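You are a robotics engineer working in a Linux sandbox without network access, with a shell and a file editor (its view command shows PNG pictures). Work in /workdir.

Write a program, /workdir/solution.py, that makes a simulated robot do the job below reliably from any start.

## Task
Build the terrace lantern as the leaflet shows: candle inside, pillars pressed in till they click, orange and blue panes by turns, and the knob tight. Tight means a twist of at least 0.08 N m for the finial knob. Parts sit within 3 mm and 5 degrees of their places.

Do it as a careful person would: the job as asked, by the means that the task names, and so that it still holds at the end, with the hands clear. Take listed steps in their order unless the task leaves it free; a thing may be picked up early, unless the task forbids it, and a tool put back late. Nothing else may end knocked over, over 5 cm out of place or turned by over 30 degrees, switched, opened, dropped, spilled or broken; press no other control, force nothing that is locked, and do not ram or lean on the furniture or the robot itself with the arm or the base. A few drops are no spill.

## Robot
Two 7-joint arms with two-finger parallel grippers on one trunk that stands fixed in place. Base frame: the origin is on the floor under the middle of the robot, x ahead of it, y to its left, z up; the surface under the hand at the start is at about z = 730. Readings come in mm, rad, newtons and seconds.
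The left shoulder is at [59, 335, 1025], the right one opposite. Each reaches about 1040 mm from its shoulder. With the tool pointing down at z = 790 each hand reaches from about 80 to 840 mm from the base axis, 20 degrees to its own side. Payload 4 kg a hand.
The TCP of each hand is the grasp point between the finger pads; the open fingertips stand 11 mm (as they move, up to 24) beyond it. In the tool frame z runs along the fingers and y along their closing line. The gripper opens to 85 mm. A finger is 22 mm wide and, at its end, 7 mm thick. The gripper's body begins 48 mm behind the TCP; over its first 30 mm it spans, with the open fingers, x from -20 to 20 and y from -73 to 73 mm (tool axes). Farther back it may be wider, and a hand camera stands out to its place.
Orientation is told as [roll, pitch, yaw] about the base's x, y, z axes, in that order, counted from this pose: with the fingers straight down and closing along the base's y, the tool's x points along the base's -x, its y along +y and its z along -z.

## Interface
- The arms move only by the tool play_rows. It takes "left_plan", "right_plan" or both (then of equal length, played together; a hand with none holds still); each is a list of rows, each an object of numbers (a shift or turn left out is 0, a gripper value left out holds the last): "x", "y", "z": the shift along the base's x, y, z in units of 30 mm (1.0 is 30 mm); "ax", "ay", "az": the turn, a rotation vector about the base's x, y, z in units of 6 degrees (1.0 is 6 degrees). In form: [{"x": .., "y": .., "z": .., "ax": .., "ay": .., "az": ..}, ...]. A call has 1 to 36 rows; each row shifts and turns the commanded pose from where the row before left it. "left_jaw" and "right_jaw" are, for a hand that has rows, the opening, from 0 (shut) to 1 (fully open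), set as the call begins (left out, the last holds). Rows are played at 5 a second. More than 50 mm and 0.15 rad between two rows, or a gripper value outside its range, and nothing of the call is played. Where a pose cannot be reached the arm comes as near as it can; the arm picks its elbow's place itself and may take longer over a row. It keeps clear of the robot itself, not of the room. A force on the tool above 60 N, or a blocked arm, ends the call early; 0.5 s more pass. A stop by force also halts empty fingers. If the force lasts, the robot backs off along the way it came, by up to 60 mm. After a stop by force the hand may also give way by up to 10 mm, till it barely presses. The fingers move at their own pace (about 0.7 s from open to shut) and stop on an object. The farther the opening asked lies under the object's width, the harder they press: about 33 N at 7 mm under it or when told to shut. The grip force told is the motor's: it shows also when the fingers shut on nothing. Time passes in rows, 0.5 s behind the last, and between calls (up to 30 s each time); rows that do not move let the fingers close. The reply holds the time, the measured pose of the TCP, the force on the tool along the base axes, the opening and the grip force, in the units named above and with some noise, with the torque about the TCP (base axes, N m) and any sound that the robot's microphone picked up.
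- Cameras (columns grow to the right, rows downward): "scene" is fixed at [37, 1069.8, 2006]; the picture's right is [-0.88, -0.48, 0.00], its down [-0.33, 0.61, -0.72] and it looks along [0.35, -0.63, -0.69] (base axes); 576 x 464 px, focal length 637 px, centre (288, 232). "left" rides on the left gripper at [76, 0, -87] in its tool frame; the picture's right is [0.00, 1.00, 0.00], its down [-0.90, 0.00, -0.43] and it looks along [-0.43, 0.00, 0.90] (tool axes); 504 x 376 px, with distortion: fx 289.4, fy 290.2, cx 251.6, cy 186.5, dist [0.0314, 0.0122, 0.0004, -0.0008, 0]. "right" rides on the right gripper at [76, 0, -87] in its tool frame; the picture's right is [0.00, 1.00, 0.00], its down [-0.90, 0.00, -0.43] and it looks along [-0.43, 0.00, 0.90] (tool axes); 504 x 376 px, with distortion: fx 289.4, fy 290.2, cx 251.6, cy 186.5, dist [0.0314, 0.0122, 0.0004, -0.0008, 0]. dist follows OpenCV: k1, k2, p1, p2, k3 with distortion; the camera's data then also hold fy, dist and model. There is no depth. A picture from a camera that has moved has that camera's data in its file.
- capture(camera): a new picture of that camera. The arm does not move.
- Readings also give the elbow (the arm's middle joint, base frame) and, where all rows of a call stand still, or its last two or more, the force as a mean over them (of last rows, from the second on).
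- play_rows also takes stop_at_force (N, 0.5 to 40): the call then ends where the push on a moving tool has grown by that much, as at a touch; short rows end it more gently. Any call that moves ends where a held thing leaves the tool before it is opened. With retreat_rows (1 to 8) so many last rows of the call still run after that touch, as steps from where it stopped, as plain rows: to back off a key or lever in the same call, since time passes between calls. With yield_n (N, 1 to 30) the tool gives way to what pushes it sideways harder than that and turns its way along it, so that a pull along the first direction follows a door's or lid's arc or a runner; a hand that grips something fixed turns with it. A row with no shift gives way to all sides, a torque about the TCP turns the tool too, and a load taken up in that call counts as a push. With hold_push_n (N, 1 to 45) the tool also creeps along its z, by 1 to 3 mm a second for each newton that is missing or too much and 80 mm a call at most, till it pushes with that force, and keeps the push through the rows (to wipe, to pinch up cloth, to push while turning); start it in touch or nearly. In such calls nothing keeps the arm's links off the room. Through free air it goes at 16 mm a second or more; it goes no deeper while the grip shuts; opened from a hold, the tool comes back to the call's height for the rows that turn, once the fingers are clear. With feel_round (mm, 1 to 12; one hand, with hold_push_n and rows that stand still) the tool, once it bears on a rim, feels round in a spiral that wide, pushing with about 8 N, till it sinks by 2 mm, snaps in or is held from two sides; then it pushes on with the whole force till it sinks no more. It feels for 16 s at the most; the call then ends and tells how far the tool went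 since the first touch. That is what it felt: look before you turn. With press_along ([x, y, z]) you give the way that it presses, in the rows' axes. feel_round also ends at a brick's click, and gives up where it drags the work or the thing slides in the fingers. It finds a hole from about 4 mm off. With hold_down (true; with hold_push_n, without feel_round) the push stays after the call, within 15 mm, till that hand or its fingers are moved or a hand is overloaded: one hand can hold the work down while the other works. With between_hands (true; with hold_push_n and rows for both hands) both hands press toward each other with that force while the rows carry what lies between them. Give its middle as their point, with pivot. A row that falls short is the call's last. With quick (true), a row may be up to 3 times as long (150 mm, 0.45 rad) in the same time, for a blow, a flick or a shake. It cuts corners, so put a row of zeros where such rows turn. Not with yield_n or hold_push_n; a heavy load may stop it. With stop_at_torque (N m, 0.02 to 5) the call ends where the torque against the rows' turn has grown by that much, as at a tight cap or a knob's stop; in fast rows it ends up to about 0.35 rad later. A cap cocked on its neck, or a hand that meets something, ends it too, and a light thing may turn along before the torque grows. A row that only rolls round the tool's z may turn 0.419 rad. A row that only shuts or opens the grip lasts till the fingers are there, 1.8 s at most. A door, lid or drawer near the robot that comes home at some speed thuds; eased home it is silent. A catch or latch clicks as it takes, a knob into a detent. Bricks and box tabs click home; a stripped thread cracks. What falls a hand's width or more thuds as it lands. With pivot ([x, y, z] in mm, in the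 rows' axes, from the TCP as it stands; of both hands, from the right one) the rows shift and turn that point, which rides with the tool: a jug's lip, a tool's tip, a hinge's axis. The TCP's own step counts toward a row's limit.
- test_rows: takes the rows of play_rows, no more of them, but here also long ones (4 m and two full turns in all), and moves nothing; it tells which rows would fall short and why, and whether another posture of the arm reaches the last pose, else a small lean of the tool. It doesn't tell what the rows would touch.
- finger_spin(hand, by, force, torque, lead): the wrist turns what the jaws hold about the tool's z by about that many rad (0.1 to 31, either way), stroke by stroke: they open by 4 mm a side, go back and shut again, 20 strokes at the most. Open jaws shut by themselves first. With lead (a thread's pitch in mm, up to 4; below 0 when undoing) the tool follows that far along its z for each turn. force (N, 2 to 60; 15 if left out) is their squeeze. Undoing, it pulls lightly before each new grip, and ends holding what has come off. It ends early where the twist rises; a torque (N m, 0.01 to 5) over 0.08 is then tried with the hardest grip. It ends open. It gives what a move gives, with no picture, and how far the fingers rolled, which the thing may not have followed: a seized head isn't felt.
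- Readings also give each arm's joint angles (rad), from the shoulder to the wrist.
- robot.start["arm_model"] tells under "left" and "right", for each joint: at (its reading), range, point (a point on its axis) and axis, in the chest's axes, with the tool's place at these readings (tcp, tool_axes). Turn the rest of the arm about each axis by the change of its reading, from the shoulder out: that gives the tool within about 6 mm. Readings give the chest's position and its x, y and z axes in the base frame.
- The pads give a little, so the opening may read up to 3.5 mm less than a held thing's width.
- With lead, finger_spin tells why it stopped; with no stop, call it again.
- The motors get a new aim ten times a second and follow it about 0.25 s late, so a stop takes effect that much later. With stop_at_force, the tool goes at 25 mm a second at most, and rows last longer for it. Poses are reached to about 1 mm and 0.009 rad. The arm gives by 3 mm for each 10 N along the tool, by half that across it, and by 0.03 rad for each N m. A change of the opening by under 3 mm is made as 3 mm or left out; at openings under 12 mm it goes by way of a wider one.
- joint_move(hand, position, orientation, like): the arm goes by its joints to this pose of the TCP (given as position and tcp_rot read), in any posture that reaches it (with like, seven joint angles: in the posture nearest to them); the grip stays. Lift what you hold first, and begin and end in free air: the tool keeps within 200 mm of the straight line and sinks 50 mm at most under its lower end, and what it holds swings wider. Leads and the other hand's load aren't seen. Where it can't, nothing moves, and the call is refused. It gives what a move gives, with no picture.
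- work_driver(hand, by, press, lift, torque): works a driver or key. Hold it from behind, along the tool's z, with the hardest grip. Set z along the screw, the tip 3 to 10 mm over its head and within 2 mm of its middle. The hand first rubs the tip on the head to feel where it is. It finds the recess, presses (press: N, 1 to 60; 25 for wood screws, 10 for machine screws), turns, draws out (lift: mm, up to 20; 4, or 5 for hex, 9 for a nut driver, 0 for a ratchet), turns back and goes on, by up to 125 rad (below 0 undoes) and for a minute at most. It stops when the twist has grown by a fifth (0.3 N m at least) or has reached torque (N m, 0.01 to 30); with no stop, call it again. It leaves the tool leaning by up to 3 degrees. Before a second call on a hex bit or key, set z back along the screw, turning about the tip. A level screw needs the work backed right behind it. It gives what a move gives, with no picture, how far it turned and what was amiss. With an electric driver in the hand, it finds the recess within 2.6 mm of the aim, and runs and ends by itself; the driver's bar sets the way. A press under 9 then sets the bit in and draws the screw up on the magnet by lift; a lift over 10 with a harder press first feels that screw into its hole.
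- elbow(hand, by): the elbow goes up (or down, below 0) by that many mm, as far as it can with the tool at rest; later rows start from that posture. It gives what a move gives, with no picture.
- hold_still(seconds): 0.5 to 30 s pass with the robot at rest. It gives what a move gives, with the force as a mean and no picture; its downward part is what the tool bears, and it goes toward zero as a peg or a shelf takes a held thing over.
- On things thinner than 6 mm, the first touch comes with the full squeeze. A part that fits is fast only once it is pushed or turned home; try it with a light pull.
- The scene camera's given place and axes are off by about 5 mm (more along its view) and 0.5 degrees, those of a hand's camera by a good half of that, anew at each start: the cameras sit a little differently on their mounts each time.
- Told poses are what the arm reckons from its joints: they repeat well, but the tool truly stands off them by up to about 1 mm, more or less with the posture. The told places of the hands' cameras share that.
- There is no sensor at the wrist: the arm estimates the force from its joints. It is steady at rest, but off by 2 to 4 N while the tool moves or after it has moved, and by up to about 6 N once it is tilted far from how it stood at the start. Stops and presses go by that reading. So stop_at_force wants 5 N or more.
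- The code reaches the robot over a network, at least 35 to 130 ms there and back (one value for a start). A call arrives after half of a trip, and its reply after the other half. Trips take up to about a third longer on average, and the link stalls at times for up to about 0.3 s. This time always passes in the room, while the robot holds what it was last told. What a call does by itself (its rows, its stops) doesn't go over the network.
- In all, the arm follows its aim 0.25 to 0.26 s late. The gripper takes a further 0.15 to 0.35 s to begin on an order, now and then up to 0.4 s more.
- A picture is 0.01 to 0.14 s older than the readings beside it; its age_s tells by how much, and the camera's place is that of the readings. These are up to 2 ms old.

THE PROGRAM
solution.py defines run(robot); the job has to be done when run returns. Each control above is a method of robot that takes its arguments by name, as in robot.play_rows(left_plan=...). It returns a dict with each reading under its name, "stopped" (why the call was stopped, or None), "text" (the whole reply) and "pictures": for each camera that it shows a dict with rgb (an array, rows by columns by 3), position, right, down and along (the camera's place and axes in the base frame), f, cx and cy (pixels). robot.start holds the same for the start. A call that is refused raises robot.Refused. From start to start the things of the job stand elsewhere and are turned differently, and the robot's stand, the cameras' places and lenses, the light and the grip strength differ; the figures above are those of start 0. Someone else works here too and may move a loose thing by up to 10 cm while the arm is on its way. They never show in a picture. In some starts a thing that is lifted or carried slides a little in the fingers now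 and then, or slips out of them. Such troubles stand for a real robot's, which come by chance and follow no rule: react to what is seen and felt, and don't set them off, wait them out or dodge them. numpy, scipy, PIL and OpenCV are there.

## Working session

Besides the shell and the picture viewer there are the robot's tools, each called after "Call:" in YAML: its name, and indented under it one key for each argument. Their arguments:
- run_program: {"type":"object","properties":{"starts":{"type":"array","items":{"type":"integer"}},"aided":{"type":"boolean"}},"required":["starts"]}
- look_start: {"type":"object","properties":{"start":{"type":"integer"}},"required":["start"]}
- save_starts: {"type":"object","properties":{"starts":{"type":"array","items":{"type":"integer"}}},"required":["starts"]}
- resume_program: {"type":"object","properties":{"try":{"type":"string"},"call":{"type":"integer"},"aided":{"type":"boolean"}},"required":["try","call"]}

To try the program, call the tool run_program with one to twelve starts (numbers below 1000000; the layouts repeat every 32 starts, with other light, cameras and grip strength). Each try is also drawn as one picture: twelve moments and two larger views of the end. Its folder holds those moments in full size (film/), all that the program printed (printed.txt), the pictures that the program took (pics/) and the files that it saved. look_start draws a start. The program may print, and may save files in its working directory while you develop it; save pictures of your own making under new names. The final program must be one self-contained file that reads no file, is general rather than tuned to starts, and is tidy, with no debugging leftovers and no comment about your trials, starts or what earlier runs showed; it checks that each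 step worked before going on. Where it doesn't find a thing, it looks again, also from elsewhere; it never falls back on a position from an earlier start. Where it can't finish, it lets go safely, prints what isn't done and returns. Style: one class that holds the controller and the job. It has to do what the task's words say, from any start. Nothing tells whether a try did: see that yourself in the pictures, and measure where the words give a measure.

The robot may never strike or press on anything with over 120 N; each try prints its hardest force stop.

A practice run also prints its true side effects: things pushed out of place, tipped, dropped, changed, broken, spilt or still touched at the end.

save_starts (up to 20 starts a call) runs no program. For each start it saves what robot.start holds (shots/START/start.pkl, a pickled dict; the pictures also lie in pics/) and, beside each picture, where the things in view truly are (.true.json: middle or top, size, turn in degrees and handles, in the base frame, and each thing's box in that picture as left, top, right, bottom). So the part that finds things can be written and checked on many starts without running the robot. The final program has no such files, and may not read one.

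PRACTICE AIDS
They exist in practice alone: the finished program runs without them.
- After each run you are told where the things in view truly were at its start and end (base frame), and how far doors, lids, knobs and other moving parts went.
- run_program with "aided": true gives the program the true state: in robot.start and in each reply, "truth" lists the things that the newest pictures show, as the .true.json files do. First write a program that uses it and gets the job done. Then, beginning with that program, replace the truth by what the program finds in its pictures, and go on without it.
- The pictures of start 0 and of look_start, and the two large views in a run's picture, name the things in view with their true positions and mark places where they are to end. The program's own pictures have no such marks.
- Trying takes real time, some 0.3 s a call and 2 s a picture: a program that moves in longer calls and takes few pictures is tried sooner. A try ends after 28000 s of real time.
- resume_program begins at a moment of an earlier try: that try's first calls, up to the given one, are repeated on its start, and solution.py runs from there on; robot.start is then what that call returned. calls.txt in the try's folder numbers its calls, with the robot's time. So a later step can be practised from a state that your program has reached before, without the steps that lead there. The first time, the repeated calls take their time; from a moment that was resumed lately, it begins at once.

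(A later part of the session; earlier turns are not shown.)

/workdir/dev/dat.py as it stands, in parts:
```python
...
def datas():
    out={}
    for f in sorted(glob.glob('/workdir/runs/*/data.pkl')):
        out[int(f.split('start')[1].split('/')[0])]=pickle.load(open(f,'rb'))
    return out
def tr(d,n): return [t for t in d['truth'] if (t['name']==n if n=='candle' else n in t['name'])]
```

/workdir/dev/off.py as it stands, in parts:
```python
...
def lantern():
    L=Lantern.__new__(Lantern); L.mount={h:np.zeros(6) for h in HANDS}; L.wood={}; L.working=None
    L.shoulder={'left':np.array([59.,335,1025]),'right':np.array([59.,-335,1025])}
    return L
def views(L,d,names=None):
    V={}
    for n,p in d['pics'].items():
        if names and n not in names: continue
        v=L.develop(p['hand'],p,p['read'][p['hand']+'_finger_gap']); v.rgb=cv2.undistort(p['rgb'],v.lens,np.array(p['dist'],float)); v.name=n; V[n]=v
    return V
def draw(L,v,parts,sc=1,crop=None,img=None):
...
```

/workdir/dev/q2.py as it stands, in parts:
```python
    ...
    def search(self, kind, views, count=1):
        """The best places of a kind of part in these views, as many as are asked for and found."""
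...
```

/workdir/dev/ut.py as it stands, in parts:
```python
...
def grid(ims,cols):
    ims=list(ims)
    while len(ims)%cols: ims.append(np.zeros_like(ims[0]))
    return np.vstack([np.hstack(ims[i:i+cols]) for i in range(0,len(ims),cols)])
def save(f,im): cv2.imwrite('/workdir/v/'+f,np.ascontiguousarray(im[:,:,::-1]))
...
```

```bash
cd /workdir/dev; cat q2.py; cat off.py dat.py ut.py
```

```text
    # ------------------------------------------------------------------ seeing

    @staticmethod
    def body(opening):
        """The hand as balls (x, y, z, radius) in the tool frame."""
        tip, side = Lantern.fingertip(opening), opening / 2
        finger = [(x, side + 4, tip - z, 5.5) for x in (-6, 6) for z in (5.5, 13, 21)]
        finger += [(0, side + 8, tip - 32, 13), (0, side + 12, tip - 46, 16), (0, 40 + opening / 7, -60, 22), (0, 18, -72, 26)]
        balls = finger + [(x, -y, z, r) for x, y, z, r in finger]
        balls += [(0, 0, z, 43) for z in range(-105, -320, -35)]
        return np.array(balls + [(82, 0, -100, 30), (55, 25, -155, 30), (55, -25, -155, 30)], float)

    @staticmethod
    def fingertip(opening):
        """How far the fingertips stand beyond the TCP."""
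        return np.interp(opening, [0, 24, 40, 46, 60, 85], [24, 23.6, 22.2, 21.3, 18.6, 11])

    def see(self, hand):
        return self.develop(hand, self.robot.capture(camera=hand)["pictures"][hand], self.gap(hand))

    def develop(self, hand, shot, opening):
        """Turns a picture into maps of the kit's colours, which are judged against the board's wood."""
        lens = np.array([[shot["f"], 0, shot["cx"]], [0, shot.get("fy", shot["f"]), shot["cy"]], [0, 0, 1]])
        bend = np.array(shot.get("dist", np.zeros(5)), float)
        rgb = cv2.GaussianBlur(cv2.undistort(shot["rgb"].astype(np.float32), lens, bend), (0, 0), 0.6)
        free = cv2.undistort(np.ones(rgb.shape[:2], np.float32), lens, bend)
        lookout = np.array([[0, 1, 0], [-0.903, 0, -0.43], [-0.43, 0, 0.903]])
        for ball in self.body(opening)[:20]:
            sphere = np.vstack([rings((ball[3] + 2, 0), sides=12) @ turn(axis, 90) for axis in np.eye(3)])
            seen = (sphere + ball[:3] - CAMERA) @ lookout.T @ lens.T
            cv2.fillConvexPoly(free, cv2.convexHull((seen[:, :2] / seen[:, 2:]).astype(np.int32)), 0)
        red, green, blue = (rgb[::3, ::3] + 1).reshape(-1, 3).T
        woody = (red > 1.08 * green) & (red < 1.5 * green) & (blue > 0.5 * green) & (blue < 0.88 * green) & (green > 80)
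        if woody.mean() > 0.08 or hand not in self.wood:
            sample = np.c_[red, green, blue][woody] if woody.any() else np.array([[185, 150, 105]])
            self.wood[hand] = np.median(sample[sample[:, 1] >= np.percentile(sample[:, 1], 30)], axis=0)
        logs = np.log((rgb + 3) / (self.wood[hand] + 2)).astype(np.float32)
        light = logs[..., 1]
        warm, cool = logs[..., 0] - light, logs[..., 2] - light
        hue = warm + 0.12 * cool

        def ramp(value, low, high):
            return np.clip((value - low) / (high - low), 0, 1)

        maps = {
            "brass": ramp(cool, -0.08, -0.4) * ramp(hue, 0.23, 0.16),
            "orange": ramp(cool, -0.03, -0.2) * ramp(hue, 0.08, 0.18),
            "copper": ramp(hue, 0.08, 0.3) * ramp(cool, -0.75, -0.5),
            "blue": ramp(cool, 0.3, 0.6),
            "wax": ramp(cool, 0.04, 0.17) * ramp(warm, -0.36, -0.26) * ramp(light, -0.6, -0.35),
            "dark": ramp(np.exp(logs[..., 0]), 0.7, 0.4) * ramp(cool, -0.25, -0.1) * ramp(cool, 0.55, 0.4),
            "light": np.exp(light),
        }
        left, _, right = np.linalg.svd(np.c_[shot["right"], shot["down"], shot["along"]])
        return SimpleNamespace(hand=hand, lens=lens, axes=left @ right, place=np.array(shot["position"], float),
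                               maps=maps, free=(free > 0.99).astype(np.float32))

    def projection(self, view, mount=None):
        mount = self.mount[view.hand] if mount is None else mount
        axes = view.axes @ Rotation.from_rotvec(mount[3:]).as_matrix()
        return view.lens @ axes.T @ np.c_[np.eye(3), -(view.place + view.axes @ mount[:3])]

    @staticmethod
    def project(matrix, points):
        seen = points @ matrix[:, :3].T + matrix[:, 3]
        return seen[..., :2] / np.maximum(seen[..., 2:], 1.0)

    @staticmethod
    def sample(image, pixels):
        return map_coordinates(image, [pixels[..., 1], pixels[..., 0]], order=1, mode="constant")

    def outline(self, matrix, pieces, spacing):
        """Points of convex pieces that lie on their common silhouette, with its outward normals in the picture."""
        flats = [self.project(matrix, piece).astype(np.float32) for piece in pieces]
        orders = [cv2.convexHull(flat, returnPoints=False)[:, 0] for flat in flats]
        points, normals = [], []
        for piece, flat, order in zip(pieces, flats, orders):
            loop = np.r_[order, order[0]]
            sides = np.diff(flat[loop], axis=0)
            ends = np.r_[0, np.cumsum(np.linalg.norm(sides, axis=1) + 1e-6)]
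            marks = np.linspace(0, ends[-1], int(np.clip(ends[-1] / spacing, 16, 160)), endpoint=False) + 0.01
            side = np.minimum(np.searchsorted(ends, marks) - 1, len(sides) - 1)
            length = np.diff(ends)[side, None]
            share = (marks - ends[side])[:, None] / length
            mine = piece[loop[side]] * (1 - share) + piece[loop[side + 1]] * share
            outward = sides[side] @ np.array([[0, -1], [1, 0]]) / length
            keep = np.ones(len(mine), bool)
            for other, other_order in zip(flats, orders):
                if other is not flat:
                    probes = (self.project(matrix, mine) + 2 * outward).tolist()
                    keep &= [cv2.pointPolygonTest(other[other_order], probe, False) < 0 for probe in probes]
            points.append(mine[keep])
            normals.append(outward[keep])
        return np.vstack(points), np.vstack(normals)

    def edges(self, view, part, span):
        """Where the part's colour ends near its expected outline: points, normals, offsets in pixels, strengths."""
        matrix = self.projection(view)
        points, normals = self.outline(matrix, [part.place + piece @ part.axes.T for piece in part.pieces], 2.5)
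        offsets = np.arange(-span - 2, span + 2.1, 0.5)
        pixels = self.project(matrix, points)[:, None] + offsets[:, None] * normals[:, None]
        profile = self.sample(view.maps[part.colour], pixels)
        total = np.cumsum(np.c_[np.zeros(len(profile)), profile], axis=1)
        drop = (total[:, 4:-5] - total[:, :-9] - total[:, 9:] + total[:, 5:-4]) / 4
        best = np.argmax(drop * (1 - 0.5 * (offsets[4:-4] / span) ** 2), axis=1)
        window = np.maximum(drop, 0) ** 4 * (np.abs(np.arange(drop.shape[1]) - best[:, None]) <= 3) + 1e-12
        seen = self.sample(view.free, pixels).min(axis=1) > 0.99
        strength = np.clip(drop[np.arange(len(drop)), best], 0, 1)
        return SimpleNamespace(matrix=matrix, points=points[seen], normals=normals[seen], share=seen.mean(),
                               offset=(window @ offsets[4:-4] / window.sum(axis=1))[seen], strength=strength[seen])

    def fit(self, guess, views, spans=(12, 8, 5, 3, 2.5)):
        """Moves a part till its outline lies on its colour's edges. Its score tells how much of the outline does."""
        part = SimpleNamespace(**vars(guess))
        slack = np.r_[30, 30, part.slack[0], np.radians([part.slack[1], part.slack[1], 40 * part.turns])] + 1e-4
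        moved, swell = np.zeros(6), 0.0
        for span in spans:
            rows, offsets, weights = [np.zeros((0, 7))], [[]], [[]]
            for view in views:
                edge = self.edges(view, part, span)
                pixels, arms = self.project(edge.matrix, edge.points), edge.points - part.place
                ways = [np.broadcast_to(axis, arms.shape) for axis in np.eye(3)] + [np.cross(axis, arms) for axis in np.eye(3)]
                slopes = [np.sum((self.project(edge.matrix, edge.points + 1e-3 * way) - pixels) * edge.normals, 1) for way in ways]
                rows.append(np.c_[1e3 * np.array(slopes).T, np.ones(len(arms))])
                offsets.append(edge.offset)
                weights.append(edge.strength ** 2)
            rows, offsets, weights = np.vstack(rows), np.concatenate(offsets), np.concatenate(weights)
            prior = np.r_[slack, 0.3] ** -2.0
            step, misfit = np.zeros(7), offsets - swell
            for width in (span / 2, span / 4, 0.4 + span / 10):
                weighted = rows.T * weights / (1 + (misfit / width) ** 2)
                step = np.linalg.solve(weighted @ rows + np.diag(prior), weighted @ offsets - prior * np.r_[moved, 0])
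                misfit = offsets - rows @ step
            moved, swell = moved + step[:6], step[6]
            part.place, part.axes = part.place + step[:3], Rotation.from_rotvec(step[3:6]).as_matrix() @ part.axes
        part.scores = []
        for view in views:
            edge = self.edges(view, part, 2.5)
            hits = np.minimum(edge.strength / 0.35, 1) * (np.abs(edge.offset - np.clip(swell, -1, 1)) < 1.3)
            part.scores.append(hits.mean() if edge.share > 0.5 else 0.0)
        part.score = max(part.scores)
        return part

    @staticmethod
    def part(kind, place, yaw=0.0, rest=0):
        """A part of the kit in one of its ways of resting; a tilted one leans its top towards `yaw`."""
        colour, pieces, period, rests = KIT[kind]
        height, tilt, *slack = rests[rest]
        return SimpleNamespace(kind=kind, colour=colour, pieces=pieces, rest=rest, slack=slack, turns=bool(period or tilt),
                               place=at(place, height), axes=turn(UP, yaw) @ turn(Y, tilt), score=0.0)

    def search(self, kind, views, count=1):
        """The best places of a kind of part in these views, as many as are asked for and found."""
        colour, pieces, period, rests = KIT[kind]
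        corner, cell, size = np.array([440.0, -480.0]), 3.0, (190, 350)
        matrices = [self.projection(view) for view in views]
        found = []
        for rest, (_, tilt, *_) in enumerate(rests):
            yaws = [180] if 0 < tilt < 90 else range(0, 360, 45) if tilt else range(0, period or 1, 20)
            covers = []
            for yaw in yaws:
                model = self.part(kind, corner, yaw, rest)
                corners = np.vstack(pieces)
                inner = corners[np.linspace(0, len(corners) - 1, 8).astype(int)]
                total, looks = np.zeros(size[::-1], np.float32), np.full(size[::-1], 1.0, np.float32)
                for point in model.place + np.vstack([0.75 * inner, 0.3 * inner]) @ model.axes.T:
                    grid = np.c_[np.r_[cell * X, 0], np.r_[cell * Y, 0], np.r_[point, 1]]
                    for view, matrix in zip(views, matrices):
                        both = np.dstack([view.maps[colour] * view.free, view.free])
                        seen = cv2.warpPerspective(both, matrix @ grid, size, flags=cv2.INTER_LINEAR | cv2.WARP_INVERSE_MAP)
                        total, looks = total + seen[..., 0], looks + seen[..., 1]
                covers.append(cv2.GaussianBlur(total / (looks + 4), (0, 0), 0.8))
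            cover, best_yaw = np.max(covers, axis=0), np.argmax(covers, axis=0)
            for _ in range(count + 7):
                _, peak, _, (column, row) = cv2.minMaxLoc(cover)
                if peak < 0.3:
                    break
                cv2.circle(cover, (column, row), int(max(18, 0.8 * np.ptp(corners[:, 1])) / cell), 0, -1)
                yaw = yaws[best_yaw[row, column]]
                for yaw in (yaw, yaw + 180)[:1 + (tilt == 90)]:
                    found.append(self.fit(self.part(kind, corner + cell * np.array([column, row]), yaw, rest), views))
        chosen = []
        for part in sorted(found, key=lambda part: -np.mean(sorted(part.scores)[-2:])):
            if part.score > 0.55 and all(np.linalg.norm(part.place - other.place) > 20 for other in chosen):
                chosen.append(part)
        return chosen[:count]
from dat import *
import time
ns={}
exec(''.join(open('/workdir/dev/'+f).read() for f in ('q0.py','q1.py','q2.py','q3.py','q4.py') if glob.glob('/workdir/dev/'+f)),ns)
globals().update({k:v for k,v in ns.items() if not k.startswith('__')})
def lantern():
    L=Lantern.__new__(Lantern); L.mount={h:np.zeros(6) for h in HANDS}; L.wood={}; L.working=None
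    L.shoulder={'left':np.array([59.,335,1025]),'right':np.array([59.,-335,1025])}
    return L
def views(L,d,names=None):
    V={}
    for n,p in d['pics'].items():
        if names and n not in names: continue
        v=L.develop(p['hand'],p,p['read'][p['hand']+'_finger_gap']); v.rgb=cv2.undistort(p['rgb'],v.lens,np.array(p['dist'],float)); v.name=n; V[n]=v
    return V
def draw(L,v,parts,sc=1,crop=None,img=None):
    im=v.rgb.copy() if img is None else cv2.cvtColor((255*np.clip(v.maps[img],0,1)).astype(np.uint8),cv2.COLOR_GRAY2RGB)
    im[v.free<0.5]=(im[v.free<0.5]*0.6+np.array([0,0,60])).astype(np.uint8)
    M=L.projection(v); o=np.zeros(2)
    if crop:
        c=L.project(M,parts[0].place); o=np.round(c-crop).astype(int); im=cv2.getRectSubPix(im,(2*crop+1,2*crop+1),tuple(map(float,o+crop)))
    im=cv2.resize(im,None,fx=sc,fy=sc,interpolation=cv2.INTER_CUBIC)
    for p in parts:
        pts,_=L.outline(M,[p.place+q@p.axes.T for q in p.pieces],2.5)
        for u in ((L.project(M,pts)-o+0.5)*sc-0.5): cv2.circle(im,tuple(np.round(u).astype(int)),0 if sc<2 else 1,(0,255,0),-1)
    return np.ascontiguousarray(im[::-1,::-1])
from ut import *
import glob
def datas():
    out={}
    for f in sorted(glob.glob('/workdir/runs/*/data.pkl')):
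        out[int(f.split('start')[1].split('/')[0])]=pickle.load(open(f,'rb'))
    return out
def tr(d,n): return [t for t in d['truth'] if (t['name']==n if n=='candle' else n in t['name'])]
import pickle,json,numpy as np,cv2
def start(s): return pickle.load(open(f'/workdir/shots/{s}/start.pkl','rb'))
def truth(s):
    th={}
    for c in ['scene','left','right']:
        for t in json.load(open(f'/workdir/shots/{s}/pics/000_{c}.true.json'))['things']:
            th[(t['name'],tuple(t['centre']))]=t
    return list(th.values())
def origin(s):
    p=[t['centre'] for t in truth(s) if 'pane' in t['name']]
    p=min(p,key=lambda c:c[1]); return np.array([p[0]-589,p[1]-90,0.])
def proj(pic,P):
    P=np.asarray(P,float); d=P-pic['position']
    z=d@pic['along']; x=d@pic['right']/z; y=d@pic['down']/z
    if 'dist' in pic:
        k1,k2,p1,p2,k3=pic['dist']; r2=x*x+y*y; g=1+k1*r2+k2*r2*r2+k3*r2**3
        x,y=x*g+2*p1*x*y+p2*(r2+2*x*x), y*g+p1*(r2+2*y*y)+2*p2*x*y
    return np.stack([pic['f']*x+pic['cx'],pic.get('fy',pic['f'])*y+pic['cy']],-1)
def ortho(pic,xr,yr,z,res=1.0):
    X,Y=np.meshgrid(np.arange(xr[1],xr[0],-res),np.arange(yr[1],yr[0],-res),indexing='ij')
    uv=proj(pic,np.stack([X,Y,np.full_like(X,z)],-1)).astype(np.float32)
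    return cv2.remap(pic['rgb'],uv[...,0],uv[...,1],cv2.INTER_CUBIC)
def grid(ims,cols):
    ims=list(ims)
    while len(ims)%cols: ims.append(np.zeros_like(ims[0]))
    return np.vstack([np.hstack(ims[i:i+cols]) for i in range(0,len(ims),cols)])
def save(f,im): cv2.imwrite('/workdir/v/'+f,np.ascontiguousarray(im[:,:,::-1]))
from scipy.spatial.transform import Rotation as Rot
from scipy.optimize import least_squares
from scipy.ndimage import map_coordinates, gaussian_filter
def load(f): return pickle.load(open('/workdir/runs/'+f+'.pkl','rb'))
def corr(pic,c):
    """camera corrected by c = (shift in camera axes, rotvec in camera axes)"""
    A=np.stack([pic['right'],pic['down'],pic['along']],1)
    U,_,V=np.linalg.svd(A);A=U@V
    q=dict(pic); q['position']=pic['position']+A@c[:3]
    B=A@Rot.from_rotvec(c[3:6]).as_matrix()
    q['right'],q['down'],q['along']=B.T
    return q
def ray(pic,uv):
    K=np.array([[pic['f'],0,pic['cx']],[0,pic.get('fy',pic['f']),pic['cy']],[0,0,1]])
    n=cv2.undistortPoints(np.asarray(uv,float).reshape(-1,1,2),K,np.asarray(pic.get('dist',np.zeros(5)),float)).reshape(-1,2)
    return n[:,:1]*pic['right']+n[:,1:]*pic['down']+pic['along']
def onz(pic,uv,z):
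    d=ray(pic,uv); return pic['position']+d*((z-pic['position'][2])/d[:,2:])
def samp(im,uv): return map_coordinates(im,[uv[...,1],uv[...,0]],order=1,mode='nearest')
R0=np.diag([-1.,1,-1])
def fk(m,q,chest=np.array([0,0,1024.85])):
    Rm=np.eye(3);t=np.zeros(3);ax=[];pt=[]
    for a,p,q0,qi in zip(m['axis'],m['point'],m['at'],q):
        a=np.array(a);a=a/np.linalg.norm(a);p=np.array(p)
        ax.append(Rm@a);pt.append(Rm@p+t+chest)
        Q=Rot.from_rotvec(a*(qi-q0)).as_matrix()
        t=t+Rm@(p-Q@p);Rm=Rm@Q
    return Rm@np.array(m['tcp'])+t+chest,Rm@np.array(m['tool_axes']).T,np.array(ax),np.array(pt)
def plane(pic,O,eu,ev,ur,vr,res,gain=1,gridmm=10,gamma=1):
    U,V=np.meshgrid(np.arange(ur[0],ur[1],res),np.arange(vr[1],vr[0],-res))
    uv=proj(pic,np.array(O,float)+U[...,None]*np.array(eu)+V[...,None]*np.array(ev)).astype(np.float32)
    im=cv2.remap(pic['rgb'],uv[...,0],uv[...,1],cv2.INTER_CUBIC).astype(float)
    im=np.clip(255*(im*gain/255)**gamma,0,255).astype(np.uint8)
    ov=im.copy()
    for u in range(int(np.ceil(ur[0]/gridmm))*gridmm,int(ur[1]),gridmm):
        x=int(round((u-ur[0])/res)); cv2.line(ov,(x,0),(x,9999),(0,255,255),1); cv2.putText(im,str(u),(x+2,10),0,0.35,(255,255,255),1)
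    for v in range(int(np.ceil(vr[0]/gridmm))*gridmm,int(vr[1]),gridmm):
        y=int(round((vr[1]-v)/res)); cv2.line(ov,(0,y),(9999,y),(0,255,255),1); cv2.putText(im,str(v),(2,y-2),0,0.35,(255,255,255),1)
    return cv2.addWeighted(im,0.75,ov,0.25,0)
def pad(ims):
    H=max(i.shape[0] for i in ims);W=max(i.shape[1] for i in ims)
    return [cv2.copyMakeBorder(i,0,H-i.shape[0],0,W-i.shape[1],0) for i in ims]
def hcat(ims):
    H=max(i.shape[0] for i in ims)
    return np.hstack([cv2.copyMakeBorder(i,0,H-i.shape[0],0,4,0) for i in ims])
def vcat(ims):
    W=max(i.shape[1] for i in ims)
    return np.vstack([cv2.copyMakeBorder(i,0,4,0,W-i.shape[1],0) for i in ims])
def side(pic,O,ur,vr,res,**k):
    d=np.array(O,float)-pic['position']; d[2]=0; d/=np.linalg.norm(d)
    return plane(pic,O,[d[1],-d[0],0],[0,0,1],ur,vr,res,**k)
```

```bash
cd /workdir/dev; cat d1.py; cat g1.py
```

```text
import pickle
class Data(Lantern):
    def snap(s,h,name):
        r=s.robot.capture(camera=h); p=dict(r['pictures'][h]); p['hand']=h; p['read']={k:v for k,v in s.state.items() if k.startswith(h)}
        s.pics[name]=p; s.note(r.get('truth'))
    def note(s,tr):
        if isinstance(tr,dict): tr=tr.get('things',sum([v if isinstance(v,list) else [] for v in tr.values()],[]))
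        for t in tr or []: s.T[(t['name'],tuple(t['centre']))]=t
    def find(s,n): return [t for t in s.T.values() if (t['name']==n if n=='candle' else n in t['name'])]
    def best(s,c,zs,leans,yaws=range(-60,61,15),hands=HANDS):
        o=[]
        for h in hands:
            for l in leans:
                for y in yaws:
                    R=tool(y,l); d=max(np.linalg.norm(at(c,z)-R[:,2]*WRIST-s.shoulder[h]) for z in zs)
                    if d<722: o.append((l+0.1*abs(y)+0.02*d+(0 if h==s.working else 3),h,R))
        return min(o,key=lambda x:x[0])[1:]
    def close(s,name,c,z,leans,opening,**k):
        h,R=s.best(c,(z,915),leans,**k); s.use(h)
        s.go(h,at(s.aim[h][0],915),rest=0); s.go(h,at(c,915),R,opening=opening); 
        if z<860: s.snap(h,name+'_hi')
        s.go(h,at(c,z)); s.snap(h,name)
    def job(s):
        s.pics={}; s.T={}; s.note(s.robot.start['truth'])
        for h in HANDS: s.flip(h)
        s.park('right'); h='left'; s.use(h)
        s.go(h,[540,60,1050],tool(0,32)); s.snap(h,'first')
        pn=sorted([t['centre'] for t in s.find('pane')],key=lambda c:c[1]); o=np.array([pn[0][0]-589,pn[0][1]-90,0]); B=o+[694,-10,764.5]
        for h in HANDS:
            s.use(h); R=tool(bearing(B-s.shoulder[h]),25)
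            lean=next(l for l in range(25,60,3) if np.linalg.norm(B-tool(bearing(B-s.shoulder[h]),l)[:,2]*(WRIST+230)-s.shoulder[h])<715); R=tool(bearing(B-s.shoulder[h]),lean)
            y=190 if h=='left' else -180
            Rs=tool(0 if h=='left' else 15,28)
            s.go(h,o+[570,y,1000],Rs); s.snap(h,h+'_survey')
            s.go(h,B-R[:,2]*230,R); s.snap(h,h+'_cal0')
            s.roll(h,100); s.snap(h,h+'_cal1'); s.roll(h,-200); s.snap(h,h+'_cal2')
            s.go(h,B-R[:,2]*135); s.snap(h,h+'_cal3'); s.roll(h,200); s.snap(h,h+'_cal4'); s.roll(h,-100); s.snap(h,h+'_cal5')
        s.close('roof',s.find('roof')[0]['centre'],868,(20,28,36,44),60)
        s.close('pillar0',o+[624,-145,0],888,(20,28,36),30); s.close('pillar1',o+[564,-265,0],888,(20,28,36),30)
        k=s.find('knob'); s.close('knob',k[0]['centre'] if k else o+[565,-75,0],865,(5,15),60)
        t=s.find('cowl')[0]; s.close('cowl',t['centre'],835,(45,) if t['tilt'] else (20,28,36),62,yaws=(0,))
        t=s.find('cup')[0]; s.close('cup',t['centre'],835,(45,) if t['tilt'] else (22,30,38),62,yaws=(0,))
        s.close('candle',s.find('candle')[0]['centre'],835,(20,28,36),55)
        s.close('pane5',o+[589,280,0],888,(25,33),62,yaws=(-90,),hands=('left',)) if o[1]<60 and o[0]<10 else s.close('pane5',o+[589,280,0],888,(25,33),22,yaws=(0,))
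        s.close('pane2',o+[589,166,0],888,(25,33),22,yaws=(0,)); s.close('pane1',o+[589,128,0],888,(25,33),62,yaws=(-90,90))
        s.go(s.working,at(s.aim[s.working][0],950))
        pickle.dump(dict(pics=s.pics,truth=list(s.T.values()),origin=o),open('data.pkl','wb'))
def run(robot):
    Data(robot).job()
from ut import *
pics=[load('006_start1/b%d'%i) for i in range(11)]+[load('005_start1/base%d'%i) for i in range(3)]
def sockets(g): a=np.radians(30+60*np.arange(6))+g[4]; return np.c_[g[0]+g[3]*np.cos(a),g[1]+g[3]*np.sin(a),np.full(6,g[2])]
a=np.linspace(0,2*np.pi,24,endpoint=False); circ=np.c_[np.cos(a),np.sin(a),0*a]
def find(pic,S,rng):
    g=gaussian_filter(pic['rgb'].astype(float).mean(2),0.6); g=np.minimum(g,np.percentile(samp(g,proj(pic,S.mean(0)+circ*30)),50)*1.3)
    out=[]
    for s in S:
        c=proj(pic,s); ring=proj(pic,s+circ*4.9)-c; disc=np.vstack([proj(pic,s+circ*r)-c for r in (1.5,3.0)])
        best=c
        for st,n in ((0.5,rng*2),(0.1,5)):
            o=np.stack(np.meshgrid(np.arange(-n,n+1),np.arange(-n,n+1)),-1).reshape(-1,2)*st+best
            sc=samp(g,o[:,None]+ring).mean(1)-samp(g,o[:,None]+disc).mean(1)
            best=o[sc.argmax()]
        out.append(best)
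    return np.array(out)
x=np.r_[684,-10,770,56,0,np.zeros(6)]
def coarse(pic,x):
    g=gaussian_filter(pic['rgb'].astype(float).mean(2),0.8); g=np.minimum(g,55)
    best=(-9,)
    for R in np.arange(54,66,0.7):
        S=sockets([x[0],x[1],x[2],R,0]); ring=proj(pic,S[:,None]+circ[::2]*4.9); disc=proj(pic,S[:,None]+circ[::2]*2)
        o=np.stack(np.meshgrid(np.arange(-14,15),np.arange(-14,15)),-1).reshape(-1,1,1,2)
        sc=np.sort(samp(g,o+ring),2)[:,:,:7].mean((1,2))-samp(g,o+disc).mean((1,2))
        if sc.max()>best[0]: best=(sc.max(),proj(pic,S)+o[sc.argmax(),0],R)
    return onz(pic,best[1],x[2])
for it,rng in enumerate((2,2,2)):
    obs=[find(corr(p,x[5:]),sockets(x) if it else coarse(p,x),rng) for p in pics]
    f=lambda x:np.concatenate([(proj(corr(p,x[5:]),sockets(x))-o).ravel() for p,o in zip(pics,obs)])
    r=least_squares(f,x,loss='soft_l1',f_scale=0.5); x=r.x
    print(np.round(x[:8],2),np.degrees(x[8:]).round(2),np.sqrt((r.fun**2).mean()))
R=r.fun.reshape(-1,6,2); print(R.mean(1).round(2).tolist(), (R-R.mean(1,keepdims=True)).std((1,2)).round(2))
np.save('cal1.npy',x)
ims=[np.clip(ortho(corr(p,x[5:]),(x[0]-70,x[0]+70),(x[1]-70,x[1]+70),x[2],0.15).astype(float)*2.5,0,255).astype(np.uint8) for p in (pics[3],pics[10])]
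save('a.png',grid(ims,2))
m=start(1)['arm_model']['right']
J=[]
for p in pics:
    rd=p['read']; R=Rot.from_euler('xyz',rd['right_tcp_rot']).as_matrix()@R0
    P,Rf,ax,pt=fk(m,rd['right_joint angles']); J.append((ax,pt))
    A=np.stack([p['right'],p['down'],p['along']],1)
    print((R.T@(p['position']-rd['right_position'])).round(2),(R.T@A)[:,2].round(4),(P-rd['right_position']).round(1),np.degrees(Rot.from_matrix(Rf@R.T).as_rotvec()).round(2),p['age_s'])
def cj(p,j,x):
    q=corr(p,x[5:11]); q['f']=q['f']*(1+x[18]);q['fy']=q['fy']*(1+x[18])
    w=(j[0]*x[11:18,None]); q['position']=q['position']+np.cross(w,q['position']-j[1]).sum(0)
    Q=Rot.from_rotvec(w.sum(0)).as_matrix()
    for k in ('right','down','along'): q[k]=Q@q[k]
    return q
for sj,sf in ((1e-6,0.03),(0.002,1e-6),(0.002,0.03)):
    f=lambda x:np.concatenate([(proj(cj(p,j,x),sockets(x))-o).ravel() for p,o,j in zip(pics,obs,J)]+[x[11:18]/sj*0.3,x[18:]/sf*0.3])
    r=least_squares(f,np.r_[x[:11],np.zeros(8)],loss='soft_l1',f_scale=0.5,x_scale='jac'); y=r.x
    print(np.round(y[:8],2),np.degrees(y[8:18]).round(2),y[18].round(4),np.sqrt((r.fun**2).mean()))
    R=r.fun[:-8].reshape(-1,6,2); print(R.mean(1).round(2).tolist())
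```

View /workdir/start0/pics/000_scene.png

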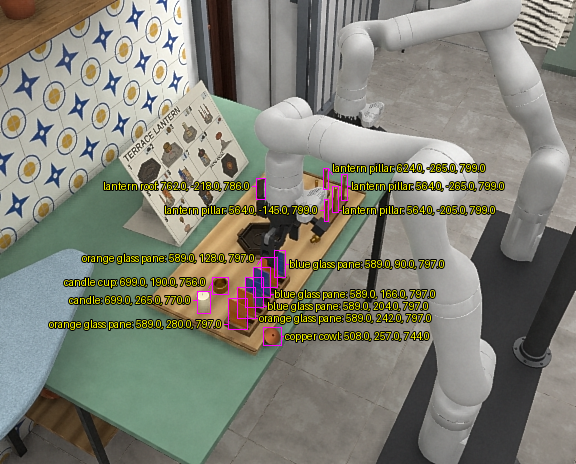

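```bash
cd /workdir/dev; cat > g6.py <<'E'
from off import *
import sys
D=datas()
names={'base':'base','cup':'cup','candle':'candle','pillar':'pillar','orange':'orange','blue':'blue','roof':'roof','cowl':'cowl','knob':'knob'}
for s,d in D.items():
    if len(sys.argv)>1 and str(s) not in sys.argv[1:]: continue
    L=lantern(); V=views(L,d,['first','left_survey','right_survey']); vs=list(V.values()); out=[]; allp=[]
    t0=time.time()
    for k,n in names.items():
        T=tr(d,n); cnt={'pillar':6,'orange':3,'blue':3}.get(k,1)
        P=L.search(k,vs,cnt); allp+=P
        for p in P:
            e=min([(np.linalg.norm(p.place-t['centre']),i) for i,t in enumerate(T)],default=(-1,0))
            out.append(f"{k[:4]}{'*' if p.rest else ''} {e[0]:.0f}/{p.score:.2f}")
        if len(P)<cnt: out.append(f'{k} MISSING {cnt-len(P)}')
    print(s,round(time.time()-t0,1),'; '.join(out))
    if len(sys.argv)>1: save('a.png',grid([draw(L,v,allp,1) for v in vs],2))
E
python g6.py; python - <<'E'
import sys; sys.path.insert(0,'/workdir/dev')
from dat import *
d=datas()[109]
for t in d['truth']: print({k:v for k,v in t.items() if k not in('box',)})
E
```

```text
20 3.3 base -1/0.95; cup 5/0.91; candle MISSING 1; pill 4/1.00; pill 6/0.83; pill 4/0.97; pill 5/1.00; pill 5/1.00; pill 5/0.88; oran 5/0.67; oran 4/0.68; orange MISSING 1; blue 4/0.93; blue 2/0.78; blue MISSING 1; roof 2/1.00; cowl* 4/0.72; knob -1/0.94
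3 3.3 base -1/0.97; cup 3/1.00; candle MISSING 1; pill 3/1.00; pill 3/0.98; pill 3/0.90; pill 3/0.95; pill 2/0.90; pill 1/0.89; oran 5/0.67; orange MISSING 2; blue 2/0.93; blue 3/0.72; blue 3/0.83; roof 260/0.90; cowl 3/1.00; knob -1/1.00
100 3.3 base -1/0.92; cup 11/1.00; candle MISSING 1; pill 9/1.00; pill 4/0.78; pill 12/0.85; pill 2/0.82; pillar MISSING 2; oran 9/0.93; oran 12/0.63; orange MISSING 1; blue 9/0.98; blue 9/0.72; blue 10/0.66; roof 155/0.87; cowl* 373/0.73; knob -1/1.00
101 3.3 base -1/0.83; cup* 4/1.00; candle MISSING 1; pill 3/1.00; pill 2/1.00; pill 2/0.90; pill 2/1.00; pill 2/0.86; pill 3/0.90; oran 4/0.60; oran 4/0.60; orange MISSING 1; blue 5/0.91; blue 5/0.61; blue MISSING 1; roof 1/1.00; cowl* 7/1.00; knob 2/1.00
102 3.3 base -1/0.87; cup 1/0.93; candle MISSING 1; pill 1/1.00; pill 2/0.90; pill 2/1.00; pill 1/1.00; pill 12/0.88; pill 2/0.81; oran 2/0.71; oran 1/0.65; oran 5/0.88; blue 1/0.97; blue 2/0.65; blue MISSING 1; roof 244/0.85; cowl 1/1.00; knob -1/0.78
103 3.2 base -1/0.82; cup 3/1.00; candle MISSING 1; pill 3/0.99; pill 3/0.96; pill 2/0.93; pill 3/0.90; pill 3/0.86; pill 3/0.94; oran 2/0.61; orange MISSING 2; blue 3/0.97; blue 2/0.95; blue MISSING 1; roof 220/0.93; cowl* 4/1.00; knob -1/1.00
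109 3.2 base 1/0.93; cup* 1/1.00; candle MISSING 1; pill 1/0.93; pill 2/0.97; pill 2/0.98; pill 3/0.94; pill 3/1.00; pill 21/0.90; oran 1/0.65; orange MISSING 2; blue 0/0.93; blue 2/0.92; blue MISSING 1; roof 257/0.82; cowl 1/1.00; knob 1/1.00
110 3.3 base -1/0.96; cup 2/1.00; candle MISSING 1; pill 2/0.94; pill 2/0.95; pill 2/0.92; pill 4/0.98; pill 2/0.85; pill 2/0.95; oran 2/0.70; orange MISSING 2; blue 1/0.95; blue 1/0.98; blue 1/0.67; roof 2/1.00; cowl* 3/1.00; knob -1/0.93
115 3.2 base -1/0.89; cup 2/1.00; candle MISSING 1; pill 5/0.96; pill 4/0.82; pill 14/0.83; pill 8/0.68; pill 3/0.85; pill 12/0.82; oran 4/0.77; oran 4/0.73; orange MISSING 1; blue 3/0.98; blue 4/0.92; blue 3/0.58; roof 252/0.86; cowl* 9/1.00; knob -1/0.94
119 3.2 base -1/0.94; cup* 1/1.00; candle MISSING 1; pill 3/0.94; pill 3/0.95; pill 1/0.87; pill 3/1.00; pill 3/0.98; pill 2/0.85; oran 2/0.64; oran 5/0.56; orange MISSING 1; blue 1/0.95; blue 1/0.56; blue 1/0.57; roof 242/0.92; cowl 1/1.00; knob 1/0.85
122 3.2 base -1/0.92; cup 2/1.00; candle MISSING 1; pill 2/1.00; pill 2/1.00; pill 2/1.00; pill 2/1.00; pill 2/0.78; pill 2/0.77; oran 4/0.75; oran 4/0.66; orange MISSING 1; blue 3/0.97; blue 2/0.69; blue MISSING 1; roof 2/1.00; cowl* 3/1.00; knob -1/1.00
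123 3.2 base -1/0.97; cup* 3/1.00; candle MISSING 1; pill 1/0.94; pill 5/0.98; pill 5/0.81; pill 5/0.81; pill 6/0.59; pillar MISSING 1; oran 3/0.86; oran 2/0.61; orange MISSING 1; blue 1/0.95; blue 2/0.93; blue 1/0.96; roof 219/0.89; cowl 2/0.96; knob -1/0.59
125 3.2 base -1/0.91; cup 2/1.00; candle MISSING 1; pill 2/0.99; pill 1/0.99; pill 2/1.00; pill 2/0.95; pill 6/0.83; pill 25/0.78; oran 1/0.69; oran 2/0.65; orange MISSING 1; blue 1/0.94; blue 2/0.65; blue MISSING 1; roof 217/0.90; cowl 3/1.00; knob 1/0.97
96 3.2 base -1/0.94; cup 2/1.00; cand 293/0.62; pill 1/0.99; pill 1/0.95; pill 1/0.94; pill 1/0.95; pill 1/0.81; pill 1/0.75; oran 3/0.75; oran 2/0.64; orange MISSING 1; blue 3/0.95; blue 1/0.80; blue 2/0.62; roof 219/0.93; cowl* 3/0.97; knob -1/1.00
{'name': 'candle cup', 'centre': [559.0, 332.0, 751.0], 'size': [40.0, 40.0, 22.0], 'yaw': 10.0, 'tilt': 40, 'foot_top_z': [728.0, 774.0]}
{'name': 'candle', 'centre': [749.0, 315.0, 770.0], 'size': [30.0, 30.0, 50.0], 'yaw': -90.0, 'tilt': 0, 'foot_top_z': [745.0, 795.0]}
{'name': 'orange glass pane', 'centre': [639.0, 330.0, 797.0], 'size': [46.0, 3.0, 104.0], 'yaw': 0.0, 'tilt': 0, 'foot_top_z': [745.0, 849.0]}
{'name': 'blue glass pane', 'centre': [639.0, 254.0, 797.0], 'size': [46.0, 3.0, 104.0], 'yaw': 0.0, 'tilt': 0, 'foot_top_z': [745.0, 849.0]}
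{'name': 'orange glass pane', 'centre': [639.0, 292.0, 797.0], 'size': [46.0, 3.0, 104.0], 'yaw': 0.0, 'tilt': 0, 'foot_top_z': [745.0, 849.0]}
{'name': 'blue glass pane', 'centre': [639.0, 216.0, 797.0], 'size': [46.0, 3.0, 104.0], 'yaw': 0.0, 'tilt': 0, 'foot_top_z': [745.0, 849.0]}
{'name': 'orange glass pane', 'centre': [639.0, 178.0, 797.0], 'size': [46.0, 3.0, 104.0], 'yaw': 0.0, 'tilt': 0, 'foot_top_z': [745.0, 849.0]}
{'name': 'blue glass pane', 'centre': [639.0, 140.0, 797.0], 'size': [46.0, 3.0, 104.0], 'yaw': 0.0, 'tilt': 0, 'foot_top_z': [745.0, 849.0]}
{'name': 'lantern roof', 'centre': [778.0, -214.0, 786.0], 'size': [139.0, 120.0, 82.0], 'yaw': -157.0, 'tilt': 0, 'foot_top_z': [745.0, 827.0]}
{'name': 'copper cowl', 'centre': [749.0, 165.0, 749.0], 'size': [44.0, 44.0, 9.0], 'yaw': -90.0, 'tilt': 0, 'foot_top_z': [745.0, 754.0]}
{'name': 'lantern pillar', 'centre': [614.0, -95.0, 799.0], 'size': [10.0, 10.0, 103.0], 'yaw': -90.0, 'tilt': 0, 'foot_top_z': [748.0, 851.0]}
{'name': 'lantern pillar', 'centre': [614.0, -155.0, 799.0], 'size': [10.0, 10.0, 103.0], 'yaw': -90.0, 'tilt': 0, 'foot_top_z': [748.0, 851.0]}
{'name': 'lantern pillar', 'centre': [614.0, -215.0, 799.0], 'size': [10.0, 10.0, 103.0], 'yaw': -90.0, 'tilt': 0, 'foot_top_z': [748.0, 851.0]}
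{'name': 'lantern pillar', 'centre': [674.0, -95.0, 799.0], 'size': [10.0, 10.0, 103.0], 'yaw': -90.0, 'tilt': 0, 'foot_top_z': [748.0, 851.0]}
{'name': 'lantern pillar', 'centre': [674.0, -155.0, 799.0], 'size': [10.0, 10.0, 103.0], 'yaw': -90.0, 'tilt': 0, 'foot_top_z': [748.0, 851.0]}
{'name': 'lantern pillar', 'centre': [674.0, -215.0, 799.0], 'size': [10.0, 10.0, 103.0], 'yaw': -90.0, 'tilt': 0, 'foot_top_z': [748.0, 851.0]}
{'name': 'finial knob', 'centre': [637.0, -40.0, 757.0], 'size': [24.0, 24.0, 32.0], 'yaw': -40.0, 'tilt': 90, 'foot_top_z': [743.0, 771.0]}
{'name': 'lantern base', 'centre': [744.0, 40.0, 755.0], 'size': [137.0, 118.0, 20.0], 'yaw': -90.0, 'tilt': 0, 'foot_top_z': [745.0, 765.0]}
```

```bash
cd /workdir/dev; cat > g7.py <<'E'
from off import *
D=datas(); ims=[]
for s in (102,123):
    d=D[s]; L=lantern(); V=views(L,d,['first','left_survey','right_survey'])
    ims+=[draw(L,v,[],1) for v in V.values()]
    if s==123: ims+=[draw(L,v,[],1,img='wax') for v in V.values()]
save('a.png',grid(ims,3))
E
python g7.py
```

```text
(no output)
```

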